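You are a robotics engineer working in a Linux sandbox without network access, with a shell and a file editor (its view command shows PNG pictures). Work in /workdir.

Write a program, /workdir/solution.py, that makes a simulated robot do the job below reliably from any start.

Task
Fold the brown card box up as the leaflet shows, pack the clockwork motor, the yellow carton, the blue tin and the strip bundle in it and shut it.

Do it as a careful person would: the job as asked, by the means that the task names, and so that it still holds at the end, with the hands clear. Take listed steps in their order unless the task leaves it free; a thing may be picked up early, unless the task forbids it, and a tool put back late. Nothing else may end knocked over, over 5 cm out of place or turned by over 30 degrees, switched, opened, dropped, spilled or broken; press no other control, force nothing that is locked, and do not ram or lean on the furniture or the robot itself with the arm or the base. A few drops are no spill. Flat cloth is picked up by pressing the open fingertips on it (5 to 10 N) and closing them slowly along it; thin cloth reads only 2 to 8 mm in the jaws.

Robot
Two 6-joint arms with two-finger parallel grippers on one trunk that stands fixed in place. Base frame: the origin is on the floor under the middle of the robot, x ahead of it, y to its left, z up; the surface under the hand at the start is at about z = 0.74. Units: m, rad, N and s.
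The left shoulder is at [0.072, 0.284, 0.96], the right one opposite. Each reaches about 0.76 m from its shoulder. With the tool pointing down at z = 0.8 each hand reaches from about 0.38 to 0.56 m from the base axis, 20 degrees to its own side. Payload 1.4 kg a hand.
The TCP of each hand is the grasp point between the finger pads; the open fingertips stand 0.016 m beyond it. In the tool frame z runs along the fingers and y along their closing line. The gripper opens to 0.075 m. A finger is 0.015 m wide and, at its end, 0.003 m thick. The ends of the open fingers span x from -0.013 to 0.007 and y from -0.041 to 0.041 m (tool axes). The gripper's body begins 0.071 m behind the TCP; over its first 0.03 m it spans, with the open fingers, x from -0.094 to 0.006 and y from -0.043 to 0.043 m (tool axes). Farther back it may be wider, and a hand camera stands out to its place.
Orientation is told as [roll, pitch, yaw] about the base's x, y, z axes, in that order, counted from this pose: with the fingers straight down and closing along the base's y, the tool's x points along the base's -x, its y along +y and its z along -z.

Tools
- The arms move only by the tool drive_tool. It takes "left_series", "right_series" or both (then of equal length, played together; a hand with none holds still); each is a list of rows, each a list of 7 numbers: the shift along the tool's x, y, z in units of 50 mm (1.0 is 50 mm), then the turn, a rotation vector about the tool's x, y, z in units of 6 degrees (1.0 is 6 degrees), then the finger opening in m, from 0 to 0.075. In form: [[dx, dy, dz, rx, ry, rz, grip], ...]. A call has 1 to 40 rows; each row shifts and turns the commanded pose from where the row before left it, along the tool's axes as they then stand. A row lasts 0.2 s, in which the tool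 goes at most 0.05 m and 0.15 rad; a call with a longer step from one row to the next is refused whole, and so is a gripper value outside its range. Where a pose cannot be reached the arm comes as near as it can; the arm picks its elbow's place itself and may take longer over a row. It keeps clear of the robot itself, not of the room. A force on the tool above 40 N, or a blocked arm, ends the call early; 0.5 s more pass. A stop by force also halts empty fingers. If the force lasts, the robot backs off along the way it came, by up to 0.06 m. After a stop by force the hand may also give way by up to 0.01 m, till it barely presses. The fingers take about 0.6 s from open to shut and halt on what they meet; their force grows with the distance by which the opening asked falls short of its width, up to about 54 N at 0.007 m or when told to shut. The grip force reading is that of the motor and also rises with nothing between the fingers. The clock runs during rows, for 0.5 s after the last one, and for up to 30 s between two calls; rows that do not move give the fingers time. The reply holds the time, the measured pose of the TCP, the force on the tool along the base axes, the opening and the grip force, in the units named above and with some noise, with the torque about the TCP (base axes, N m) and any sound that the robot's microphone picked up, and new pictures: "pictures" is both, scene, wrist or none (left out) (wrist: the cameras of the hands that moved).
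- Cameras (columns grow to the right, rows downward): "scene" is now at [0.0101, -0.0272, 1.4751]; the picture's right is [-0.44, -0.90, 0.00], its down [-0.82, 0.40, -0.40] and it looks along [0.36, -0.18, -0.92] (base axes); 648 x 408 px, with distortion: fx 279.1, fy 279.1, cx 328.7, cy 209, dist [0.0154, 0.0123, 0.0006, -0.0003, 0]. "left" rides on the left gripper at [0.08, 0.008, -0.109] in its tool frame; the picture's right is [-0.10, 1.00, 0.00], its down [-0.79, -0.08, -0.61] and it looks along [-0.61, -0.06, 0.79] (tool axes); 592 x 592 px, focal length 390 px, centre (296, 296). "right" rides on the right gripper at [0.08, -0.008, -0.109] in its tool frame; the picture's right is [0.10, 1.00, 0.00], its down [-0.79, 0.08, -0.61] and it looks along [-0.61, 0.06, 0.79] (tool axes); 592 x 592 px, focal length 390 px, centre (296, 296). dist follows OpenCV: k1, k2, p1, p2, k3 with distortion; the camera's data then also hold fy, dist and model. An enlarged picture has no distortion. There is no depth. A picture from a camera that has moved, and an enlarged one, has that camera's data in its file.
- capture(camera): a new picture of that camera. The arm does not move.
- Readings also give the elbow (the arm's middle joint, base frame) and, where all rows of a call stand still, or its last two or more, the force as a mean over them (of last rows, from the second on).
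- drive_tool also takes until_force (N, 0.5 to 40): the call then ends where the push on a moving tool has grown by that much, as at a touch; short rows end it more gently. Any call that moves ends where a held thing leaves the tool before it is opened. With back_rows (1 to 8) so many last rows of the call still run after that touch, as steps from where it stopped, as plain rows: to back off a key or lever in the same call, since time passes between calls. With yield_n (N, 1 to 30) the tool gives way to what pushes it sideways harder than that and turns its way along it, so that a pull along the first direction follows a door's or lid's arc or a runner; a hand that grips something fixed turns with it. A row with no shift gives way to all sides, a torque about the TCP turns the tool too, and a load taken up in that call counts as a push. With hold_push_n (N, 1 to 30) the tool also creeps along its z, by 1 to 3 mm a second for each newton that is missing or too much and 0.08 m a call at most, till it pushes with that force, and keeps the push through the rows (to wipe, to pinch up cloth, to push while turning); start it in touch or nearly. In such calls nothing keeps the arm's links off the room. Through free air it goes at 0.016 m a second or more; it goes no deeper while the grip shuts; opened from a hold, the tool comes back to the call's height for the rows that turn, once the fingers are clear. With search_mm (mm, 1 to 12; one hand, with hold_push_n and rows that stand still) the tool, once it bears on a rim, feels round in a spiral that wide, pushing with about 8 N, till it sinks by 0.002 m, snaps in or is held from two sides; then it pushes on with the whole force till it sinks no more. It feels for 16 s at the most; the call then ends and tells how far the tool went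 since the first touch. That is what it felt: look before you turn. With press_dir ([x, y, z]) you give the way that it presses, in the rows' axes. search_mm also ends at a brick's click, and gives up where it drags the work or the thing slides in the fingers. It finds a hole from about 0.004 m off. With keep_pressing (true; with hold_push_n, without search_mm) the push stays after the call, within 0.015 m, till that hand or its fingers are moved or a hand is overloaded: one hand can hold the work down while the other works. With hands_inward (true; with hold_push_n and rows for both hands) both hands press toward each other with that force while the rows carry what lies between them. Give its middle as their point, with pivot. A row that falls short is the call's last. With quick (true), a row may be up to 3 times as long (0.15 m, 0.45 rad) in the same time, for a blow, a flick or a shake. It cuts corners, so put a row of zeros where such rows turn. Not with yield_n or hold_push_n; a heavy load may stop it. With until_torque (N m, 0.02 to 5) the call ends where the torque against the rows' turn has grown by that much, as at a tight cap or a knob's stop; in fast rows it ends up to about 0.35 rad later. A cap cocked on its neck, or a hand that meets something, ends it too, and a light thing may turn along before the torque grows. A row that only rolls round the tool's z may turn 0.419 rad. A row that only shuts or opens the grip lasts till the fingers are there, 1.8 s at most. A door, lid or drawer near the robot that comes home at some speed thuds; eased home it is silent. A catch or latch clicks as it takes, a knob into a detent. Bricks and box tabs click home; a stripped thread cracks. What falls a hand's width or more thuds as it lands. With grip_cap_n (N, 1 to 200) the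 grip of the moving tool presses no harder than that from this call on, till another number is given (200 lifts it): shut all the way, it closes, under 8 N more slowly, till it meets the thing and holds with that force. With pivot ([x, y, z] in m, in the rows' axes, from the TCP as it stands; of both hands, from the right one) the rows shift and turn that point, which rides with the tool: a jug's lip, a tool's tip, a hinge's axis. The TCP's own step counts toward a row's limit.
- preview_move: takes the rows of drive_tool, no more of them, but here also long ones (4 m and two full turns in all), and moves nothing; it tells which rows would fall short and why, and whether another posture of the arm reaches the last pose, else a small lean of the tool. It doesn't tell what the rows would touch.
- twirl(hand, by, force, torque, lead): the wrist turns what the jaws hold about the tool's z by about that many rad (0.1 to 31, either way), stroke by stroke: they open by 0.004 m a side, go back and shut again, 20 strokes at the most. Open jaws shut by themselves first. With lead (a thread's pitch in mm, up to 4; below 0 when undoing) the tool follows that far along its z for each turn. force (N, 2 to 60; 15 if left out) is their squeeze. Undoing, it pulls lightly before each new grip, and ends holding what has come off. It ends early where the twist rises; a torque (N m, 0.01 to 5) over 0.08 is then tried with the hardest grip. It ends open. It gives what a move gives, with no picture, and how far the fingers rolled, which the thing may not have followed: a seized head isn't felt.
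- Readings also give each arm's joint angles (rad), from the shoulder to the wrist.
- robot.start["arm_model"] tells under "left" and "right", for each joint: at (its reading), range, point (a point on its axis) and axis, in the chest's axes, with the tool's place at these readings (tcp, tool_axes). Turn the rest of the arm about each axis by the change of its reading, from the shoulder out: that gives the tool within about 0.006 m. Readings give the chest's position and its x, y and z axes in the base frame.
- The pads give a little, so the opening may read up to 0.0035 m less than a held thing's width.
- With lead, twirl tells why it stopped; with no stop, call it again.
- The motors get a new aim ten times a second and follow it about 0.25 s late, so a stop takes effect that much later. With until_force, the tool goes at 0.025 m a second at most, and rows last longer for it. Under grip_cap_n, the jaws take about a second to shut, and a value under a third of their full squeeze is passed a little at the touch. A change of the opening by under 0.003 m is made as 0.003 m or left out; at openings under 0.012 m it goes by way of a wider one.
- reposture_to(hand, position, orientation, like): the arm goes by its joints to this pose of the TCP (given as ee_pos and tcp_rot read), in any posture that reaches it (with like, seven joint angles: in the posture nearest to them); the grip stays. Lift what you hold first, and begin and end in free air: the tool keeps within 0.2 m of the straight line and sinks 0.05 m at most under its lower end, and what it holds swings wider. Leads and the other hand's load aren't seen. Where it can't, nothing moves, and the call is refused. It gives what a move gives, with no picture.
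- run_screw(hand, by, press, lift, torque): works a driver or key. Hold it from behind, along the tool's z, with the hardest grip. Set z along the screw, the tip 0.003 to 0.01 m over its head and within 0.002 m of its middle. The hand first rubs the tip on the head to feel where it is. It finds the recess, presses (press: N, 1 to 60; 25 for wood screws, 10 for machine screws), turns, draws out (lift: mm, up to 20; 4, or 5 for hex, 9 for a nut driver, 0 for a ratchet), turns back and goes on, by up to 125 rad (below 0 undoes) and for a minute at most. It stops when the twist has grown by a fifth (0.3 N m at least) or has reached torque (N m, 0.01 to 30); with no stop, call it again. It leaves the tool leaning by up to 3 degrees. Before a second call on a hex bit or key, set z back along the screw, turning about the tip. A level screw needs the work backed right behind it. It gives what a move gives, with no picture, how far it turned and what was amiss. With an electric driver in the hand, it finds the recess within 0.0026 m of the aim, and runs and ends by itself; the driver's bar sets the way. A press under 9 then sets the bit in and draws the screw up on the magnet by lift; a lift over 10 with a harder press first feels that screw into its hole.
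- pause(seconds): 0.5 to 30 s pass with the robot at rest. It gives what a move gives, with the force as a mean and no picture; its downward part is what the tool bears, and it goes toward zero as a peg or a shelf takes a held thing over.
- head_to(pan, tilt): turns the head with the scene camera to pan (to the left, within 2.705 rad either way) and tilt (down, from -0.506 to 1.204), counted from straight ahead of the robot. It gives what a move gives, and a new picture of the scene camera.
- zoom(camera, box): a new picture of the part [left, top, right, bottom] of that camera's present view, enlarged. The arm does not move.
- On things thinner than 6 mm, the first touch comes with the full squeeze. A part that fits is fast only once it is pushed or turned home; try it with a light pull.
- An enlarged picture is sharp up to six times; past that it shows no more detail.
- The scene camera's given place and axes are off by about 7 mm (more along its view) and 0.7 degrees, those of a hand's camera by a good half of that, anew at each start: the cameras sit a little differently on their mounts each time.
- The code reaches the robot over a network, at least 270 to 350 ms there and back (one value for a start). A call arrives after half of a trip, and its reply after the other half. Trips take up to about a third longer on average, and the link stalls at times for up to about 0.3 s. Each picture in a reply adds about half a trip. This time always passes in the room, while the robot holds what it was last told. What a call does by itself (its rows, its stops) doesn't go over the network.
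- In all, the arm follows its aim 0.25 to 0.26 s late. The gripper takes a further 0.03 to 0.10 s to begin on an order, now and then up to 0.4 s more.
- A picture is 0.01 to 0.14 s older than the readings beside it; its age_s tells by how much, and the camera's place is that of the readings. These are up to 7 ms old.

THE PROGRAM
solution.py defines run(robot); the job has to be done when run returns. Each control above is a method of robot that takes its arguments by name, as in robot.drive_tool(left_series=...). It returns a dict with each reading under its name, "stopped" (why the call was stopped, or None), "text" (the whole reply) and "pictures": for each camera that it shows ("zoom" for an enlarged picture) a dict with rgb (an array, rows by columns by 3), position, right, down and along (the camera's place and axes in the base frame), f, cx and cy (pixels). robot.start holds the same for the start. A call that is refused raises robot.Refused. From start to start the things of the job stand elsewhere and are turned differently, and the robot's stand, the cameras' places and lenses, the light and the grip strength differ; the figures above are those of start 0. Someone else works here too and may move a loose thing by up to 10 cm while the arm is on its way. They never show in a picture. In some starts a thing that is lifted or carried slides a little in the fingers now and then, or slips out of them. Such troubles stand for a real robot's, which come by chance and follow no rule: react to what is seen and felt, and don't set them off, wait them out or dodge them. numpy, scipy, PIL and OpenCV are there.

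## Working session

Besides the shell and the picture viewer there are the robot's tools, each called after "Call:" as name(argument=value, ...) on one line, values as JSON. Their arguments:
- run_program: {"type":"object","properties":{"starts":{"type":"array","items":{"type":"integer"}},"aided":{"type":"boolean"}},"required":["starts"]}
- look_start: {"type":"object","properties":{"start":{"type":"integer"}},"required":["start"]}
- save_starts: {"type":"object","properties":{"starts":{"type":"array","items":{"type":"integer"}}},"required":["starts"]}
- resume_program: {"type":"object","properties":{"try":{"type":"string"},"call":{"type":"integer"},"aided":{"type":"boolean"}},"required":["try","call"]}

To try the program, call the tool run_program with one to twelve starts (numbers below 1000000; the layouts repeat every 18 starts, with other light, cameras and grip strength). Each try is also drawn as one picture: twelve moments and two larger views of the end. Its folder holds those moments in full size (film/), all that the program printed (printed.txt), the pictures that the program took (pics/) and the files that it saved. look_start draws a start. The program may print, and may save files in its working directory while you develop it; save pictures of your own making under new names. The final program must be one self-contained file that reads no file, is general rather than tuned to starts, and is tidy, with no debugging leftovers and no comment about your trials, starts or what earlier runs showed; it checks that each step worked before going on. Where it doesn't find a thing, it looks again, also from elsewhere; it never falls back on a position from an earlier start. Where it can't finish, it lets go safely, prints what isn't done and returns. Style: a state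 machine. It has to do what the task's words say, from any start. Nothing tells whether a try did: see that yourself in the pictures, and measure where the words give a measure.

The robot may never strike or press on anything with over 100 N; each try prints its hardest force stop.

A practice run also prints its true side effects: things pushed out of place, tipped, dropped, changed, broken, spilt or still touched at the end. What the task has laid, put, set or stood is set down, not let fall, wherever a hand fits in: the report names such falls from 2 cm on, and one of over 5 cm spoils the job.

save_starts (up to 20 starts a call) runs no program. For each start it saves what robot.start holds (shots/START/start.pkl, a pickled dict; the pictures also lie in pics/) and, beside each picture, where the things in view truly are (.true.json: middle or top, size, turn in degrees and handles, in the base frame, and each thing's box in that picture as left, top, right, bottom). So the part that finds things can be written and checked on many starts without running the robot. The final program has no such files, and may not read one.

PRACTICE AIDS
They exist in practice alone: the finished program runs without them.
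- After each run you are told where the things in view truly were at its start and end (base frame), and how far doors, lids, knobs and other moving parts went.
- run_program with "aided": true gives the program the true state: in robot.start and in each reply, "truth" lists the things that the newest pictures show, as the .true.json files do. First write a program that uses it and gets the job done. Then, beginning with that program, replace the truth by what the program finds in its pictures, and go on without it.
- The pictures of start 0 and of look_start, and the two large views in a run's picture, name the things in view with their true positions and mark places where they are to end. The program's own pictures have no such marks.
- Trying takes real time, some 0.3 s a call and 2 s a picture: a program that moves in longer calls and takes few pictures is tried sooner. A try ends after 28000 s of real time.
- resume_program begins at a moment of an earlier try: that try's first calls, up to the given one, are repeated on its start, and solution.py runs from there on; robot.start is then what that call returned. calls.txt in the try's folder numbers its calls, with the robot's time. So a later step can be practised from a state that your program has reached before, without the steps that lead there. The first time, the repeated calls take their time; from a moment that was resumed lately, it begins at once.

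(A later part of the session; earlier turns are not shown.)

```bash
cd /workdir && cat prog/6_plan.py prog/8_run.py
```

```text
# ---------------------------------------------------------------- poses

AHEAD = Box(0, 0, 180)
BLADE = np.array([(6 - t * (13 + 0.75 * h), s * (3 + 0.123 * h), -h) for h in range(0, 80, 5) for t in np.linspace(0, 1, 5) for s in (1, -1)])


def cos_sin(degrees):
    return np.cos(np.radians(degrees)), np.sin(np.radians(degrees))


def other_hand(hand):
    return HANDS[1 - HANDS.index(hand)]


def attitude(box, hand, lean, pitch, yaw):
    """Tool axes: the hand leans to its own side, pitches away from the robot, and has its camera toward the robot at yaw 0."""
    return box.tool(-SIDE[hand] * yaw, SIDE[hand] * lean, pitch)


def fingertip(box, point, R, grip=0.0, force=FREE, pad=None):
    """A goal in the box's axes for the shut fingertips, or for the tip of the finger on the side that pad points to."""
    p = box.at(*point) - 0.005 * np.clip(-5 * R[2, 0], -1, 1) * R[:, 0]
    if pad is not None:
        p -= np.sign(R[:, 1] @ box.R @ pad) * grip / 2 * R[:, 1]
    return Goal(p, R, grip, box.R @ np.array(force, float))


def finger(box, hand, point, lean, pitch, yaw, grip=0.0, force=FREE, pad=None):
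    return fingertip(box, point, attitude(box, hand, lean, pitch, yaw), grip, force, pad)


def lengthwise(box, hand, y, z, lean, pitch, grip, force=FREE, pad=None):
    """A goal on the blank's middle line with the jaws closing along it; pad is the outer finger unless it is given."""
    R = turn(box.R @ X, SIDE[hand] * lean) @ box.tool(0, 0, pitch)
    return fingertip(box, (0, y, z), R, grip, force, -SIDE[hand] * Y if pad is None else pad)


def first_touch(box, name, spot, R):
    """Where the shut fingers, with their tips at a spot of the flat blank, reach deepest into a panel's outer face (mm)."""
    M, shift = box.frame(name)
    local = np.vstack([(box.on(name, (*spot, 0)) + BLADE @ R.T / 1000 - shift) @ M * 1000, (*spot, 0)])
    local = local[inside(PANELS[name][3], local)]
    return local[local[:, 2].argmax()]


def against(box, name, spot, R, force=0.0, gap=0.0):
    """A goal for the shut fingers to lie against a panel's outer face."""
    inward = box.frame(name)[0][:, 2]
    return Goal(box.on(name, (*spot, -first_touch(box, name, spot, R)[2] - gap)), R, 0.0, inward * force)


def clamp(box, name, spot, facing, slant, grip=0.0, force=FREE):
    """A goal for the jaws on both faces of a panel, reaching in from the lid's end of the blank."""
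    R = box.frame(name)[0] @ turn(Z, slant) @ np.column_stack([facing * X, facing * Z, -Y])
    return Goal(box.on(name, (*spot, CARD / 2)) + 0.003 * R[:, 0], R, grip, box.R @ np.array(force, float))


# ---------------------------------------------------------------- planning


def panel_points(name, step=14.0):
    corners = np.array(PANELS[name][3], float)
    grid = np.stack(np.meshgrid(*[np.arange(a + 3, b, step) for a, b in zip(corners.min(0), corners.max(0))]), -1).reshape(-1, 2)
    points = np.vstack([grid[inside(corners, grid)], EDGES[name][0][::2], corners])
    return np.c_[points, np.full(len(points), CARD / 2)]


POINTS = {name: panel_points(name) for name in PANELS}
NOTHING = np.empty((0, 3))


def card_points(box):
    return np.vstack([box.on(name, POINTS[name]) for name in PANELS])


def raised_card(*boxes):
    points = np.vstack([card_points(box) for box in boxes])
    return points[points[:, 2] > TABLE + 0.015]


def thing_points(things):
    """Points on the tops of the things."""
    return np.vstack([NOTHING] + [thing.rim(scale) for thing in things.values() for scale in (1, 0.5)])


def leaflet_distance(rig, points):
    if rig.leaflet is None:
        return np.ones(len(points))
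    beyond, along, height = rig.leaflet.local(points).T / 1000
    return np.max([0.24 * height - beyond, np.abs(along) - LEAFLET, height - 0.32], 0)


def links(rig, hand, goals):
    """Capsules of an arm at its goals, both where it is told to go and where it comes to lie."""
    postures = [(rig.arms[hand].joints_for(goal), goal.grip) for goal in goals]
    postures += [(ik(hand, goal.p, goal.R)[0], goal.grip) for goal in goals if goal.force.any()]
    return np.vstack([capsules(hand, *posture) for posture in postures])


def room(rig, hand, goals, other=None, avoid=NOTHING, handled=NOTHING, load=0.0):
    """The least room (m) that an arm has at these goals: to its joints' ends, the robot, the room and the other arm's links.

    The whole arm, and a load of the given radius, keeps off the points to avoid; only the fingers may meet handled ones."""
    arm = rig.arms[hand]
    trees = [cKDTree(points) for points in (avoid, handled)]
    least = np.inf
    for goal in goals:
        told, (lies, play) = arm.joints_for(goal), ik(hand, goal.p, goal.R)
        least = min(least, 0.15 * min(play, (told - Q_LOW).min(), (Q_HIGH - told).min(), told[2] - FORE_BEND - 0.15))
        if least < -0.02:
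            return least
        told, lies = capsules(hand, told, goal.grip), capsules(hand, lies, goal.grip)
        (body, radii), (fingers, widths) = beads(lies[2:-4]), beads(lies[-4:], 9)
        whole, sizes = np.vstack([body, fingers, goal.p]), np.r_[radii, widths, load]
        least = min(least, body_clearance(told), body_clearance(lies), (body[:, 2] - radii).min() - TABLE - 0.005,
                    rig.wall + 0.02 - (body[:, 1] + radii).max(), (leaflet_distance(rig, whole) - sizes).min(),
                    (trees[0].query(whole, distance_upper_bound=0.09)[0] - sizes).min(),
                    (trees[1].query(body, distance_upper_bound=0.09)[0] - radii).min())
        if other is not None:
            least = min(least, clearance(np.vstack([told, lies]), other) - 0.01)
    return least


def choose(room_of, *ranges, enough=0.02):
    """Settings, one from each range, that leave enough room or else the most; a range lists its values by preference."""
    picks = (0,) * len(ranges)
    known = {}

    def merit(picks):
        if picks not in known:
            known[picks] = min(room_of(*[values[k] for values, k in zip(ranges, picks)]), enough) - 0.0006 * sum(picks)
        return known[picks]

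    while merit(picks) < enough - 0.001:
        best = max([picks[:i] + (k,) + picks[i + 1:] for i, values in enumerate(ranges) for k in range(len(values))], key=merit)
        if merit(best) <= merit(picks) < enough / 5:
            best = max(map(tuple, np.random.default_rng(len(known)).integers(list(map(len, ranges)), size=(40, len(ranges)))), key=merit)
        if merit(best) <= merit(picks):
            break
        picks = best
    return [values[k] for values, k in zip(ranges, picks)]


def travel(rig, hand, goal, load=0.0, **options):
    """Takes a hand through free air to a goal, on an arch over what is in the way."""
    start = rig.arms[hand].goal
    q0, q1 = ik(hand, start.p, start.R)[0], ik(hand, goal.p, goal.R)[0]
    other = links(rig, other_hand(hand), [rig.arms[other_hand(hand)].goal])
    card = NOTHING if rig.box is None else raised_card(rig.box)

    def way(up, ahead, aside):
        goals = []
        for t in np.linspace(0, 1, 11)[1:]:
            p, R = fk(hand, q0 + t * (q1 - q0))[:2]
            grip = start.grip + t * (goal.grip - start.grip)
            goals.append(Goal(p + np.sin(np.pi * t) ** 0.7 * np.array([ahead, aside, up]) * (t < 1), R, grip))
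        return goals

    def space(*arch):
        goals = way(*arch)[:-1]
        return min(room(rig, hand, goals, other, card, load=load), min(g.p[2] for g in goals) - TABLE - 0.025 - load)

    rig.move({hand: way(*choose(space, (0, 0.03, 0.06, 0.1, 0.14), (0, 0.04, -0.04, 0.08, -0.08), (0, 0.05, -0.05)))},
             pace=0.045, spin=0.14, carrying=load > 0, **options)


def lag(rig, hand):
    """How far, on the level, a hand has come to rest short of its goal."""
    return (rig.arms[hand].goal.p - rig.arms[hand].p) * (X + Y)


def check_arrival(rig, hand, within=0.016):
    if np.linalg.norm(rig.arms[hand].goal.p - rig.arms[hand].p) > within:
        raise Failed('the hand was held up on its way')


def park(rig, hand):
    """Takes a hand out of the head camera's view of the table."""
    arm = rig.arms[hand]
    place = (0.33, min(rig.wall - 0.13, 0.36) if hand == 'left' else -0.44, 1.03)
    for _ in range(2):
        if np.linalg.norm(arm.goal.p - place) < 0.01:
            return
        travel(rig, hand, Goal(place, attitude(AHEAD, hand, 0, 15, 0), arm.goal.grip))
        rig.settle(hand)


def let_go(rig):
    """Frees both hands from whatever they hold or press on, and parks them."""
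    def here(hand):
        arm = rig.arms[hand]
        return Goal(arm.p, arm.R, min(arm.opening + 0.02, OPEN) if arm.opening > 0.001 else 0.0)

    def withdraw(hand):
        start = rig.arms[hand].goal

        def clear(back, up, ahead):
            return start.but(shift=up * Z + ahead * X - back * start.R[:, 2], force=FREE)

        if start.p[2] < TABLE + 0.25:
            other = links(rig, other_hand(hand), [rig.arms[other_hand(hand)].goal])
            way = choose(lambda *way: room(rig, hand, [clear(*way)], other), (0.06, 0.03, 0), (0.02, 0.05, 0.08), (0, 0.02), enough=0.005)
            rig.move({hand: [clear(*way)]}, pace=0.02)
        park(rig, hand)

    def relax():
        rig.move({hand: [here(hand)] for hand in HANDS}, pace=0.02, rest=1, grip_cap_n=200)

    waiting = [relax] + [partial(withdraw, hand) for hand in HANDS]
    for _ in range(3):
        for move in list(waiting):
            try:
                move()
                waiting.remove(move)
            except Failed as trouble:
                print(f'letting go: {trouble}')


class Stroke:
    """Goals that a hand runs through in one go. It may have to end within some way of its goal, with card in the jaws,
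    on the table or skimming it."""

    def __init__(self, *goals, pace=0.035, rest=0, within=np.inf, grips=False, lands=False, skims=False):
        self.goals, self.pace, self.rest = list(goals), pace, rest
        self.within, self.grips, self.lands, self.skims = within, grips, lands, skims


def key_goals(strokes):
    return strokes[0].goals[:1] + [goal for stroke in strokes for goal in stroke.goals[::-2]]


def play(rig, hand, strokes):
    for stroke in strokes:
        if stroke.lands:
            rig.touch_down(hand, *stroke.goals)
        else:
            rig.move({hand: stroke.goals}, pace=stroke.pace, rest=stroke.rest)
        if stroke.skims:
            rig.ease_off(hand)
        check_arrival(rig, hand, stroke.within)
        if stroke.grips and not 0.0008 < rig.arms[hand].opening < 0.012:
            raise Failed('the jaws did not get the card')


def perform(rig, hand, strokes):
    """Goes to the strokes' start and plays them; the first stroke leads through free air."""
    travel(rig, hand, strokes[0].goals[0])
    check_arrival(rig, hand, 0.022)
    play(rig, hand, strokes[:1])
    check_arrival(rig, hand)
    play(rig, hand, strokes[1:])


def arrange(rig, hand, strokes, ways, hold, stances, card, enough=0.012):
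    """Settings for one hand's strokes and for the other hand's hold that keep them clear of each other and of the room."""
    helper, things = other_hand(hand), thing_points(rig.things) - 0.01 * Z
    avoid, other = np.vstack([things, card]), None
    for _ in range(2):
        way = choose(lambda *way: room(rig, hand, key_goals(strokes(*way)), other, things), *ways, enough=enough)
        busy = links(rig, hand, key_goals(strokes(*way)))
        stance = choose(lambda *stance: min(room(rig, helper, [hold(*stance)], busy, avoid),
                                            room(rig, helper, [above(hold(*stance), 0.09)]) + 0.015), *stances)
        other = links(rig, helper, [hold(*stance)])
        if clearance(busy, other) > 0.012:
            break
    return way, stance


# ---------------------------------------------------------------- the state machine

State = namedtuple('State', 'reached act then')
MOST_TRIES = 5


def folded_to(crease, least, *groups):
    """A check that a crease stands at this angle or more. It asks a little less after each completed try."""
    return lambda rig, tries: look(rig, *groups)[crease] >= least - 4 * max(tries - 1, 0)


def done_once(rig, tries):
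    if rig.box is not None:
        look(rig)
    return tries > 0


def inner_wall_is_down(rig, tries):
    angles = look(rig, FRONT_RANGES, {'inner': INNER_RANGE})
    return tries > 0 and angles['front'] > 80


def is_packed(name, rig, tries):
    """A thing is packed when it lies in the tray, out of the way of wings and flap. One that has fallen in is set down anew if it can be."""
    look(rig, LID_RANGES)
    thing = find_thing(rig, name)
    was_set_down = tries > 0 or rig.begun['pack the ' + name] > 3
    return was_set_down and tray_room(rig.box.local(thing.rim())) > -4 * max(tries, 1)


def lid_is_down(rig, tries):
    angles = look(rig, LID_RANGES)
    return angles['back'] > 80 and angles['back'] + angles['lid'] > 167


def lid_is_home(rig, tries):
    if not lid_is_down(rig, tries):
        raise Failed('the lid has sprung open', 'shut the lid')
    return tries > 0


def wing_is_up(wing, rig, tries):
    return folded_to(wing, 87, LID_RANGES, {wing: WING_RANGE})(rig, tries) and tries > 0


def make_states():
    sides = ({'near': (0, 89)}, {'far': (0, 89)})
    steps = [('survey', done_once, survey),
             ('raise the near side', folded_to('near', 45, *sides), raise_near_side)]
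    for side in ('far', 'near'):
        ears = [{f'{side} {end} ear': EAR_RANGE} for end in ('front', 'back')]
        steps += [(f'crease the {side} side', folded_to(side, 79, *ears, *sides), partial(crease_side, side=side))]
    for side in ('near', 'far'):
        ear = side + ' front ear'
        steps += [('fold the ' + ear, folded_to(ear, 79, {side: SIDE_RANGE, ear: EAR_RANGE}), partial(fold_front_ear, side=side))]
    steps += [(f'right the {side} side', done_once, partial(right_side, side=side)) for side in ('far', 'near')]
    steps += [('raise the front wall', folded_to('front', 30, {'front': (0, 92), 'top': (0, 60)}), raise_front_wall),
              ('fold the inner wall', inner_wall_is_down, fold_inner_wall), ('press the tabs home', done_once, press_tabs)]
    for side in ('near', 'far'):
        ear = side + ' back ear'
        steps += [('fold the ' + ear, folded_to(ear, 80, {ear: EAR_RANGE}), partial(fold_back_ear, side=side))]
    steps += [('raise the back wall', folded_to('lid', 14, LID_RANGES), raise_back_wall)]
    for side in ('near', 'far'):
        wing = side + ' wing'
        steps += [('fold the ' + wing, partial(wing_is_up, wing), partial(fold_wing, side=side))]
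    steps += [('fold the flap', folded_to('flap', 55, LID_RANGES, {'flap': FLAP_RANGE}), fold_flap),
              ('place the tray', done_once, place_tray)]
    steps += [('pack the ' + name, partial(is_packed, name), partial(pack, name=name)) for name in SIZES]
    for side in ('near', 'far'):
        ear = side + ' back ear'
        steps += [('tuck in the ' + ear, folded_to(ear, 83, {ear: (50, 102)}), partial(tuck_ear_in, side=side))]
    steps += [('shut the lid', lid_is_down, shut_lid), ('press the lid home', lid_is_home, press_lid)]
    following = [step[0] for step in steps[1:]] + [None]
    return {name: State(reached, act, then) for (name, reached, act), then in zip(steps, following)}


STATES = make_states()


def work(rig, name):
    """Each state looks whether its aim is reached: if so the next one follows, if not it acts and looks again."""
    names, begun, completed = list(STATES), rig.begun, Counter()
    while name is not None:
        state = STATES[name]
        try:
            if state.reached(rig, completed[name]):
                name = state.then
            elif begun[name] >= MOST_TRIES:
                break
            else:
                state.act(rig)
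                begun[name] += 1
                completed[name] += 1
        except (Failed, rig.robot.Refused) as trouble:
            print(f'{name}: {trouble}')
            let_go(rig)
            begun[name] += 1
            if begun[name] > MOST_TRIES:
                break
            if getattr(trouble, 'redo', None):
                for earlier in names[names.index(trouble.redo):names.index(name) + 1]:
                    completed[earlier] = 0
                name = trouble.redo
    if name is None:
        print('The box is folded, packed and shut.')
    else:
        print('Not done: ' + ', '.join(names[names.index(name):]) + '.')


def run(robot):
    work(Rig(robot), 'survey')
```

```bash
cd /workdir && sed -n 1,430p prog/7_steps.py
```

```text
# ---------------------------------------------------------------- looking

SIDE_RANGE, EAR_RANGE, INNER_RANGE, WING_RANGE, FLAP_RANGE = (60, 89), (-44, 102), (-5, 105), (-10, 110), (-20, 100)
FRONT_RANGES, LID_RANGES = {'front': (0, 92), 'top': (0, 95)}, {'back': (0, 92), 'lid': (-6, 92)}
SURVEY = ((90, 70, 0, 10, 0.23, 32), (110, 90, 30, 0, 0.3, 20), (100, 45, 20, 20, 0.33, 20), (90, 0, 25, 10, 0.3, 20),
          (120, 10, -5, 20, 0.28, 20), (30, 30, 10, 10, 0.23, 32))


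def sight_of(rig, box, margin=0):
    corners = [box.at(x, y, z) for x in (-155 - margin, 155 + margin) for y in (-205 - margin, 340 + margin) for z in (0, 60)]
    view = rig.close_view(np.vstack([corners, card_points(box)]), 3)
    return Sight(view, rig.hidden(view), rig.leaflet)


def loose_creases(box):
    """The creases that can still move, in groups that are measured together, with their ranges."""
    groups = [LID_RANGES, {'flap': FLAP_RANGE}]
    for side in ('near', 'far'):
        groups += [{side + ' wing': WING_RANGE}, {side + ' back ear': EAR_RANGE}]
        groups += [{side: (0, 89)}, {side + ' front ear': EAR_RANGE}] * int(box.angles['front'] < 80)
    return groups + [FRONT_RANGES, {'inner': INNER_RANGE}] * int(box.angles['front'] < 80)


def look(rig, *groups):
    """Measures the box's pose and the given creases. If that does not explain the picture, it looks round wider and at all creases."""
    sight = sight_of(rig, rig.box)
    box = sight.fit(rig.box, groups)
    if sight.misfit(box) > 0.06:
        moved = sight_of(rig, rig.box, 130).search(rig.box)
        other = sight_of(rig, moved, 15)
        moved = other.fit(moved, groups)
        if other.misfit(moved) < sight.misfit(box):
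            sight, box = other, moved
    if sight.misfit(box) > 0.06:
        box = min(box, sight.fit(box, loose_creases(box)), key=sight.misfit)
    if sight.misfit(box) > 0.25:
        raise Failed('the box cannot be made out')
    rig.box, rig.misfit = box, sight.misfit(box)
    return box.angles


def check_unmoved(rig):
    sight = sight_of(rig, rig.box)
    if sight.misfit(rig.box) > 0.1 + rig.misfit:
        raise Failed('the box has moved')


def looking_at(rig, hand, target, yaw, lean, pitch, distance, off_axis):
    """A pose near the one given from which the hand's camera has target this far off the fingers' direction, or None."""
    c, s = cos_sin(off_axis)
    other = links(rig, other_hand(hand), [rig.arms[other_hand(hand)].goal])

    def goal(*change):
        R = attitude(AHEAD, hand, *np.add((lean, pitch, yaw), change))
        return Goal(target - R @ ([0.08, 0, -0.125] + distance * np.array([-s, 0, c])), R, OPEN)

    def space(*change):
        return min(room(rig, hand, [goal(*change)], other, raised_card(rig.box)), goal(*change).p[2] - TABLE - 0.04)

    change = choose(space, (0, 10, -10, 20), (0, 10, -10, 20, -20, 30, -30), (0, 20, -20, 40, -40))
    return goal(*change) if space(*change) > 0.008 else None


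def on_table(rig, place):
    beyond, along, _ = rig.leaflet.local(place) / 1000
    on_leaflet = beyond > 0.02 and abs(along) < LEAFLET + 0.5 * beyond
    return not on_leaflet and rig.edge - 0.02 < place[0] < 0.85 and -0.8 < place[1] < rig.wall + 0.05


def sighting(rig, view, name):
    """A thing seen from afar, taken to lie as it did when last seen."""
    size = rig.things[name].size if name in rig.things else SIZES[name]
    return measure_thing(view, name, [size], partial(on_table, rig), rig.box)


def note_things(rig, *views):
    for name in SIZES:
        found = [sighting(rig, view, name) for view in views]
        if any(found):
            rig.things[name] = max(filter(None, found), key=lambda result: result[1])[0]


def survey(rig):
    """Finds the blank, the table, the leaflet and the things, and calibrates cameras and arms on the blank's outline."""
    first = rig.scene
    for hand in HANDS:
        park(rig, hand)
    for pan in (-0.1, -0.35, 0.15):
        rig.aim_head(pan, 1.1)
        box = find_blank(rig.scene)
        view = box and rig.close_view(blank_outline(box)[0])
        shots = [box and shot(rig, None, view, box)]
        if shots[0]:
            break
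    else:
        raise Failed('the flat blank is not in view')
    rig.box = box = calibrate(rig, box, shots)
    shots = [shot(rig, None, view, box)]
    rig.leaflet = find_leaflet(rig.scene.moved(rig.scene_change), rig.hidden(rig.scene))
    for hand in HANDS:
        for along, *pose in SURVEY:
            goal = looking_at(rig, hand, box.at(0, 70 - SIDE[hand] * along, 0), *pose)
            if goal is not None:
                travel(rig, hand, goal)
                shots.append(shot(rig, hand, rig.hand_view(hand), box))
        park(rig, hand)
    shots = [found for found in shots if found]
    rig.box = calibrate(rig, box, shots)
    check_unmoved(rig)
    if min(sum(found[0] == hand for found in shots) for hand in HANDS) < 3:
        raise Failed('a hand camera saw too little of the blank')
    scene = rig.scene.moved(rig.scene_change)
    rig.leaflet = find_leaflet(scene, rig.hidden(scene))
    rig.edge, end = table_extent(scene)
    rig.wall = max(rig.wall, end)
    note_things(rig, scene, first)


# ---------------------------------------------------------------- holding and shifting the box

RIM = np.vstack([np.c_[EDGES[name][0][::3], np.zeros(len(EDGES[name][0][::3]))] for name in PANELS])
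BLANK_ROOM = ((155, -148, 148), (142, 0, 290), (100, -208, 344))
FINGER_ROOM = ((30, -262, 0), (175, -50, 45))
SLIDE_SPOTS = {'left': (-160, -110, -45), 'right': (270, 230, 190)}
STANCES = ((25, 15, 35, 5, 45), (0, 10, -10, 20, -20, 30), (90, 70, 110, 50, 130))


def table_edge(rig, box):
    """How far the table reaches toward the robot from the middle of the base, across the near side (mm)."""
    return box.local(np.array([rig.edge, box.at(150, 20, 0)[1], TABLE]))[0]


def intrusion(points, areas):
    """How deep points lie in the areas (mm); an area is half its width and its two ends along the blank."""
    half, low, high = np.transpose(areas)
    return np.min([half - np.abs(points[:, :1]), points[:, 1:2] - low, high - points[:, 1:2]], 0).max(initial=0)


def awkwardness(rig, box, things):
    """How badly a place suits the folding. A flat blank also needs room for the finger that first lifts its near edge."""
    flat = rig.box.angles['near'] < 40
    x, y, yaw = box.pose
    rim, edge = box.on('base', RIM), table_edge(rig, box)
    leaflet = 1000 * leaflet_distance(rig, rim).min()
    shortfalls = [(6, (372 if flat else 345) - 1000 * x), (2, 1000 * x - 460), (6, 6 - leaflet), (0.3 if flat else 2, 28 - leaflet),
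                  (3, 100 - edge), (3 * flat, min(edge - 124, 178 - edge)),
                  (0.6, intrusion(box.local(things), BLANK_ROOM)), (1.5, intrusion(box.local(things), FINGER_ROOM))]
    return 200 * abs(x - 0.41) + 100 * abs(y + 0.01) + 2 * abs(yaw - 180) + sum(weight * max(short, 0) for weight, short in shortfalls)


def slide(rig, target):
    """Draws the blank over the table with a fingertip of each hand. The one with the shorter way presses less, so as not to brake."""
    start, tracks = rig.box, {}
    ways = {hand: target.at(0, spots[0], 0) - start.at(0, spots[0], 0) for hand, spots in SLIDE_SPOTS.items()}
    for hand, way in ways.items():
        push = 3 + 7 * np.linalg.norm(way) / (max(map(np.linalg.norm, ways.values())) + 1e-4)
        pull = 0.5 * push * way / (np.linalg.norm(way) + 0.005)

        def track(y, *stance):
            steps = [finger(Box(*(start.pose + t * (target.pose - start.pose))), hand, (0, y, CARD), *stance, force=(0, 0, -push))
                     for t in np.linspace(0, 1, 5)]
            return steps[:1] + [goal.but(force=goal.force + pull) for goal in steps]

        other, avoid = links(rig, 'left', tracks['left'][::5]) if tracks else None, np.vstack([raised_card(start), thing_points(rig.things)])
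        tracks[hand] = track(*choose(lambda *way: room(rig, hand, with_approach(*track(*way)[::5]), other, avoid), SLIDE_SPOTS[hand], *STANCES))
    for hand in HANDS:
        perform(rig, hand, [Stroke(above(tracks[hand][0], 0.09), above(tracks[hand][0], 0.02))])
    check_unmoved(rig)
    rig.move({hand: [above(track[0], 0.002), track[0]] for hand, track in tracks.items()}, pace=0.012)
    landed = {hand: lag(rig, hand) for hand in HANDS}
    rig.move(tracks, pace=0.012, rest=1)
    for _ in range(5):
        short = {hand: tracks[hand][-1].p - arm.goal.p + lag(rig, hand) - landed[hand] for hand, arm in rig.arms.items()}
        if max(map(np.linalg.norm, short.values())) < 0.004:
            break
        rig.move({hand: [arm.goal.but(shift=short[hand])] for hand, arm in rig.arms.items()}, pace=0.008, rest=1)
    rig.move({hand: [Goal(arm.p + height * Z, arm.goal.R) for height in (0.003, 0.09)] for hand, arm in rig.arms.items()}, pace=0.02)
    rig.box = Box(*(start.pose + 0.85 * (target.pose - start.pose)), start.angles)
    for hand in HANDS:
        park(rig, hand)
    look(rig)


def place_blank(rig, slack):
    """Slides the blank to a better place, unless the best one is better by less than the slack."""
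    note_things(rig, rig.wide_view())
    things = thing_points(rig.things)
    places = [Box(x, y, yaw) for x in np.arange(0.345, 0.475, 0.005) for y in np.arange(-0.13, 0.12, 0.02) for yaw in (175, 180, 185)]
    target = min(places, key=lambda place: awkwardness(rig, place, things))
    for count in range(6):
        if awkwardness(rig, rig.box, things) < awkwardness(rig, target, things) + slack * (1 + count / 2):
            return
        slide(rig, target)


def hold_down(rig, hand, goal):
    perform(rig, hand, [Stroke(above(goal, 0.09), above(goal, 0.015))])
    check_unmoved(rig)
    rig.move({hand: [above(goal, 0.004), goal]}, pace=0.02)


def lift_off(rig, hand):
    goal = rig.arms[hand].goal
    rig.move({hand: [above(goal, 0.005), above(goal, 0.09)]})
    park(rig, hand)


@contextmanager
def base_held(rig, strokes, ways, *shapes, brace=0.0):
    """The right hand presses the base down. Yields the settings for the left one's strokes, which take the card through the shapes."""
    def hold(x, y, *stance):
        return finger(rig.box, 'right', (x, y, CARD), *stance, force=(0, 0, -17))

    card = raised_card(rig.box, *map(rig.box.folded, shapes))
    way, stance = arrange(rig, 'left', strokes, ways, hold, ((-15, 0, 15), (45, 60, 30), (30, 40, 20, 48), *STANCES[1:]), card)
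    hold_down(rig, 'right', hold(*stance))
    if brace:
        rig.move({'right': [hold(*stance).but(force=rig.box.R @ [brace, 0, -17])]})
    yield way
    rig.box = rig.box.folded(shapes[-1])
    park(rig, 'left')
    lift_off(rig, 'right')


def work_on_base(rig, strokes, ways, *shapes, brace=0.0):
    with base_held(rig, strokes, ways, *shapes, brace=brace) as way:
        perform(rig, 'left', strokes(*way))


def on_front_wall(box, pitch=15, lean=0, z=22, grip=0.0, force=FREE):
    R = attitude(box, 'left', lean, pitch, 0)
    return Goal(box.at(10, -78.2, z) + 0.003 * R[:, 0], R, grip, box.R @ np.array(force, float))


def grasp_front_wall(rig, pitch):
    grasp = partial(on_front_wall, rig.box, pitch)
    perform(rig, 'left', [Stroke(grasp(z=110, grip=0.05), grasp(z=75, grip=0.05))])
    check_unmoved(rig)
    play(rig, 'left', [Stroke(grasp(grip=0.05), pace=0.025, within=0.014), Stroke(grasp(grip=0.014), grasp(), rest=2, grips=True)])


def release_front_wall(rig):
    goal = rig.arms['left'].goal.but(force=FREE)
    rig.move({'left': [goal, goal.but(grip=0.035), goal.but(grip=0.035), above(goal, 0.08, grip=0.035)]}, pace=0.025)
    park(rig, 'left')


def make_room(rig, strokes, ways, shape, also=lambda box: np.inf):
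    """Takes the tray by its front wall to where the hands have room for their work, unless they have it as it stands."""
    things = thing_points({name: thing for name, thing in rig.things.items() if not in_tray(rig, thing)})
    card = rig.box.local(np.vstack([card_points(rig.box), card_points(rig.box.folded(shape))]))

    def placed(*pose):
        box = Box(*pose, rig.box.angles)
        while leaflet_distance(rig, box.on('base', card)).min() < 0.012 and box.pose[0] > 0.3:
            box = Box(*(box.pose - (0.005, 0, 0)), box.angles)
        return box

    def toward(target, t):
        return placed(*(rig.box.pose + t * (target.pose - rig.box.pose)))

    def reach(box, *way):
        return min(room(rig, 'right', key_goals(strokes(box, *way)), avoid=things - 0.01 * Z), also(box),
                   max(room(rig, 'left', [on_front_wall(box, pitch)], avoid=things) for pitch in (5, 25)))

    def merit(x, y, yaw, *way):
        box = placed(x, y, yaw)
        swept = cKDTree(np.vstack([toward(box, t).on('base', card)[:, :2] for t in (0.5, 1)]))
        pushed = np.isfinite(swept.query(things[:, :2], distance_upper_bound=0.012)[0]).sum()
        return min(reach(box, *way), box.origin[0] - rig.edge - 0.05, 0.025) - 0.0005 * pushed

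    for _ in range(4):
        if reach(rig.box, *choose(partial(reach, rig.box), *ways)) > 0.008:
            return
        target = placed(*choose(merit, (0.43, 0.41, 0.45, 0.39, 0.37), (0.035, 0.0, 0.07, -0.035, 0.1, -0.07, 0.14, -0.1),
                                (170, 165, 160, 175, 155, 180, 150), *ways, enough=0.025)[:3])
        if (np.abs(target.pose - rig.box.pose) < (0.006, 0.01, 2)).all():
            return
        way = [rig.box] + [toward(target, t) for t in (0.25, 0.5, 0.75, 1)]
        pitch, = choose(lambda pitch: room(rig, 'left', [on_front_wall(box, pitch) for box in way[::2]]), (15, 25, 5, 35))
        grasp_front_wall(rig, pitch)
        rig.move({'left': [on_front_wall(box, pitch) for box in way]}, pace=0.02, spin=0.05, rest=1)
        rig.box = target
        release_front_wall(rig)
        look(rig)


def work_on_tray(rig, strokes, ways, shape):
    """The right hand does its strokes while the left one holds the tray down by its front wall."""
    def hold(pitch):
        return on_front_wall(rig.box, pitch, force=(0, 0, -16))

    make_room(rig, strokes, ways, shape)
    way, stance = arrange(rig, 'right', partial(strokes, rig.box), ways, hold, ((15, 25, 5, 35, -5),), NOTHING)
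    grasp_front_wall(rig, *stance)
    rig.move({'left': [hold(*stance)]}, rest=1)
    look(rig)
    perform(rig, 'right', strokes(rig.box, *way))
    rig.box = rig.box.folded(shape)
    park(rig, 'right')
    release_front_wall(rig)


# ---------------------------------------------------------------- folding the tray


def raise_near_side(rig):
    """Tips the blank up about its far crease, which starts that crease; then grips the near side and folds it in the air."""
    place_blank(rig, 14)
    box = rig.box
    overhangs = table_edge(rig, box) < 145

    def rim(lean, x, z, pitch, force=FREE, grip=0.07):
        return finger(box, 'right', (x, 20, z), lean, pitch, 90, grip, force, X)

    def lift(lean, tilt, pitch, depth, push, bears=True, grip=0.07):
        (c, s), (along, sideways) = cos_sin(tilt), cos_sin(pitch)
        force = push * np.array([-c, 0, -s]) + bears * min(1.5, 0.07 * tilt + 0.3) * np.array([-s, 0, c])
        return rim(lean, -91.5 + 238 * c - depth * sideways, 238 * s - depth * along, pitch, force, grip)

    def grasp(lean, tilt, fold, grip=0.0, up=23, force=FREE):
        (c, s), (along, rise) = cos_sin(tilt), cos_sin(tilt + fold)
        point = (-91.5 + 183 * c + up * along, 20, 1.5 + 183 * s + up * rise)
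        return finger(box, 'right', point, lean, 90 - tilt - fold, 90, grip, force)

    def tip_up(lean, slope):
        low, drag, scoop, first = -8 if overhangs else -2.5, partial(lift, lean), partial(lift, lean - 3), min(slope, 7)
        return [Stroke(rim(lean, 156, 80, first), rim(lean, 156, 10, first)),
                Stroke(rim(lean, 156, 0, first), lands=not overhangs),
                Stroke(*[rim(lean, x, low, first, force) for x, force in ((156, FREE), (141, FREE), (145, (-6, 0, -1)))], pace=0.006, skims=True),
                Stroke(*[drag(tilt, 8, 0, min(11, 7 + tilt / 6)) for tilt in (4, 9, 15, 22, 30, 36)], pace=0.015),
                Stroke(*[drag(tilt, 8, 0, 4, False) for tilt in (30, 20)], rim(lean, 150, 60, slope), rim(lean, 157, 30, slope), pace=0.022),
                Stroke(*[rim(lean, x, low + 1.5, slope, (-push, 0, 0)) for x, push in ((156, 0), (141, 0), (143, 4))], pace=0.01, skims=True),
                Stroke(*[scoop(*k) for k in ((8, 15, 5, 4), (15, 22, 8, 4), (22, 32, 14, 3), (27, 41, 22, 2), (33, 48, 29, 1), (42, 48, 32, 0),
                                             (55, 35, 32, 0))], pace=0.015),
                Stroke(scoop(55, 35, 32, 0, grip=0.0), rest=2, grips=True)]

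    def fold(lean):
        at = partial(grasp, lean)
        return [Stroke(*[at(*k, force=(0, 0, -2)) for k in ((25, 45), (8, 75), (0, 100), (0, 120), (0, 129))], pace=0.025, rest=5),
                Stroke(at(0, 110), at(0, 80), at(0, 80, 0.03), at(0, 80, 0.03, 80), pace=0.025)]

    def hold(y, *stance):
        return finger(box, 'left', (-120, y, CARD), *stance, force=(0, 0, -15))

    crease = box.at(-91.5, 0, 0)
    tipped = (card_points(box) - crease) @ turn(box.R @ Y, -52).T + crease
    way, stance = arrange(rig, 'right', tip_up, ((28, 35, 22, 42), (11, 9, 7, 5, 3)), hold,
                          ((0, -20, 20), STANCES[0], (10, 0, 20, 30), STANCES[2]), tipped[tipped[:, 2] > TABLE + 0.05], 0.006)
    hold_down(rig, 'left', hold(*stance))
    rig.move({'left': [hold(*stance).but(force=box.R @ [2, 0, -15])]})
    perform(rig, 'right', tip_up(*way))
    lean, = choose(lambda lean: room(rig, 'right', key_goals(fold(lean))), (25, 35, 45))
    rig.move({'left': [above(hold(*stance), 0.005), above(hold(*stance), 0.07).but(shift=box.R @ [0, -0.07, 0])],
              'right': [grasp(way[0], 50, 6), grasp(lean, 42, 15)]})
    park(rig, 'left')
    play(rig, 'right', fold(lean))
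    rig.box = box.folded({'near': 68, 'far': 26})
    park(rig, 'right')


def side_push(box, side, y, turns, angle, force=0.0, gap=0.0):
    return against(box.folded({side: angle}), side, (134 if side == 'near' else -134, y), attitude(box, 'left', *turns), force, gap)


def crease_side(rig, side):
    """Presses a side far past upright and keeps it there, so that it springs back to upright."""
    place_blank(rig, 25)
    box, start = rig.box, rig.box.angles[side]

    def strokes(y, lean, pitch, yaw):
        push = partial(side_push, box, side, y, (lean, pitch, yaw))

        def shove(angle, gap=0):
            (c, s), (along, sideways), (ahead, up) = cos_sin(angle), cos_sin(pitch + 7), cos_sin(min(90 - angle, 20))
            point = (-94.5 - 55.3 * c - 1.5 * s - 14 * sideways - gap, y, max(1.5 + 55.3 * s - 1.5 * c - 14 * along, 3))
            force = min(5.5, 0.2 * (angle - start)) * np.array([ahead, 0, up]) / (ahead * s + up * c)
            return finger(box, 'left', point, lean, pitch, yaw, force=force)

        if side == 'far' and start < 55:
            first, rise = shove(start, 10), [shove(angle) for angle in np.linspace(start, 90, 7)] + [push(120, 5)]
        else:
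            first, rise = push(start - 8, gap=10), [push(angle, (angle - start) / 20) for angle in np.linspace(start, 130, 4)]
        return [Stroke(above(first, 0.07), first), Stroke(*rise, pace=0.015),
                Stroke(push(135, 4), push(142, 10), push(152, 15), pace=0.012, rest=20),
                Stroke(push(135, 3), push(110), push(80, gap=10), above(push(80, gap=10), 0.06), pace=0.025)]

    pitches = (5, 10, 15, 20, 25) if side == 'far' else (5, 0, -5, 15)
    ears = {side + ' front ear': -18, side + ' back ear': -18}
    work_on_base(rig, strokes, ((-25, -40), (30, 20, 40), pitches, (90, 105, 75)), {side: 140}, ears | {side: 87}, brace=-3 * (side == 'far'))


def right_side(rig, side):
    """Brings a side upright again that the folding of its ear has pushed outward."""
    box = rig.box

    def strokes(y, *turns):
        push = partial(side_push, box, side, y, turns)
        return [Stroke(above(push(72, gap=10), 0.06), push(72, gap=10)), Stroke(push(82), push(97, 3), pace=0.012, rest=3),
                Stroke(push(85, gap=10), above(push(85, gap=10), 0.06), pace=0.025)]

    work_on_base(rig, strokes, ((-25, -40), (30, 20, 40), (15, 25, 5, -5), (90, 105, 75)), {side: 87})


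def ear_strokes(box, hand, ear, spot, start, *turns, end=152):
    """Pushes an ear round, low down so that its side stays upright, and keeps it far past square."""
    def push(angle, force=None, gap=0):
        force = np.clip(0.08 * (angle - start), 0, 1.5) if force is None else force
        return against(box.folded({ear: min(angle, end)}), ear, spot, attitude(box, hand, *turns), force, gap)

    return [Stroke(above(push(start, gap=14), 0.08), push(start, gap=14)),
            Stroke(*map(push, np.linspace(start, end, 10)), pace=0.015, rest=20, within=0.035, skims=True),
            Stroke(push(120, 0.5), push(95, 0), push(78, 0, 6), above(push(78, 0, 6), 0.08), pace=0.025)]


def nudge_strokes(box, hand, side, start, lean, pitch, z, press):
    """With open jaws, the pad of the hind finger nudges an ear over the edge of the flat wall beside it."""
    s, end, wide = 1 if side == 'near' else -1, -SIDE[hand], np.clip(0.033 - 0.001 * start, 0.045, OPEN)

    def at(x, y, z, push=0.0, press=0.0, grip=0.045):
        return finger(box, hand, (s * x, end * y, z), lean, s * pitch, 90, grip, (-s * push, 0, -press), -s * X)

    return [Stroke(at(82, 122, 90, grip=wide), at(82, 122, z + 9, grip=wide)),
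            Stroke(*[at(x, 122, z, push, press) for x, push in ((82, 0), (60, 2.5), (40, 3.5))], pace=0.012),
            Stroke(at(8, 110, z + 5, 2), pace=0.012, rest=4), Stroke(at(45, 124, z + 9), at(45, 124, 85))]


def fold_front_ear(rig, side):
    box, ear = rig.box, side + ' front ear'
    start = box.angles[ear]
```

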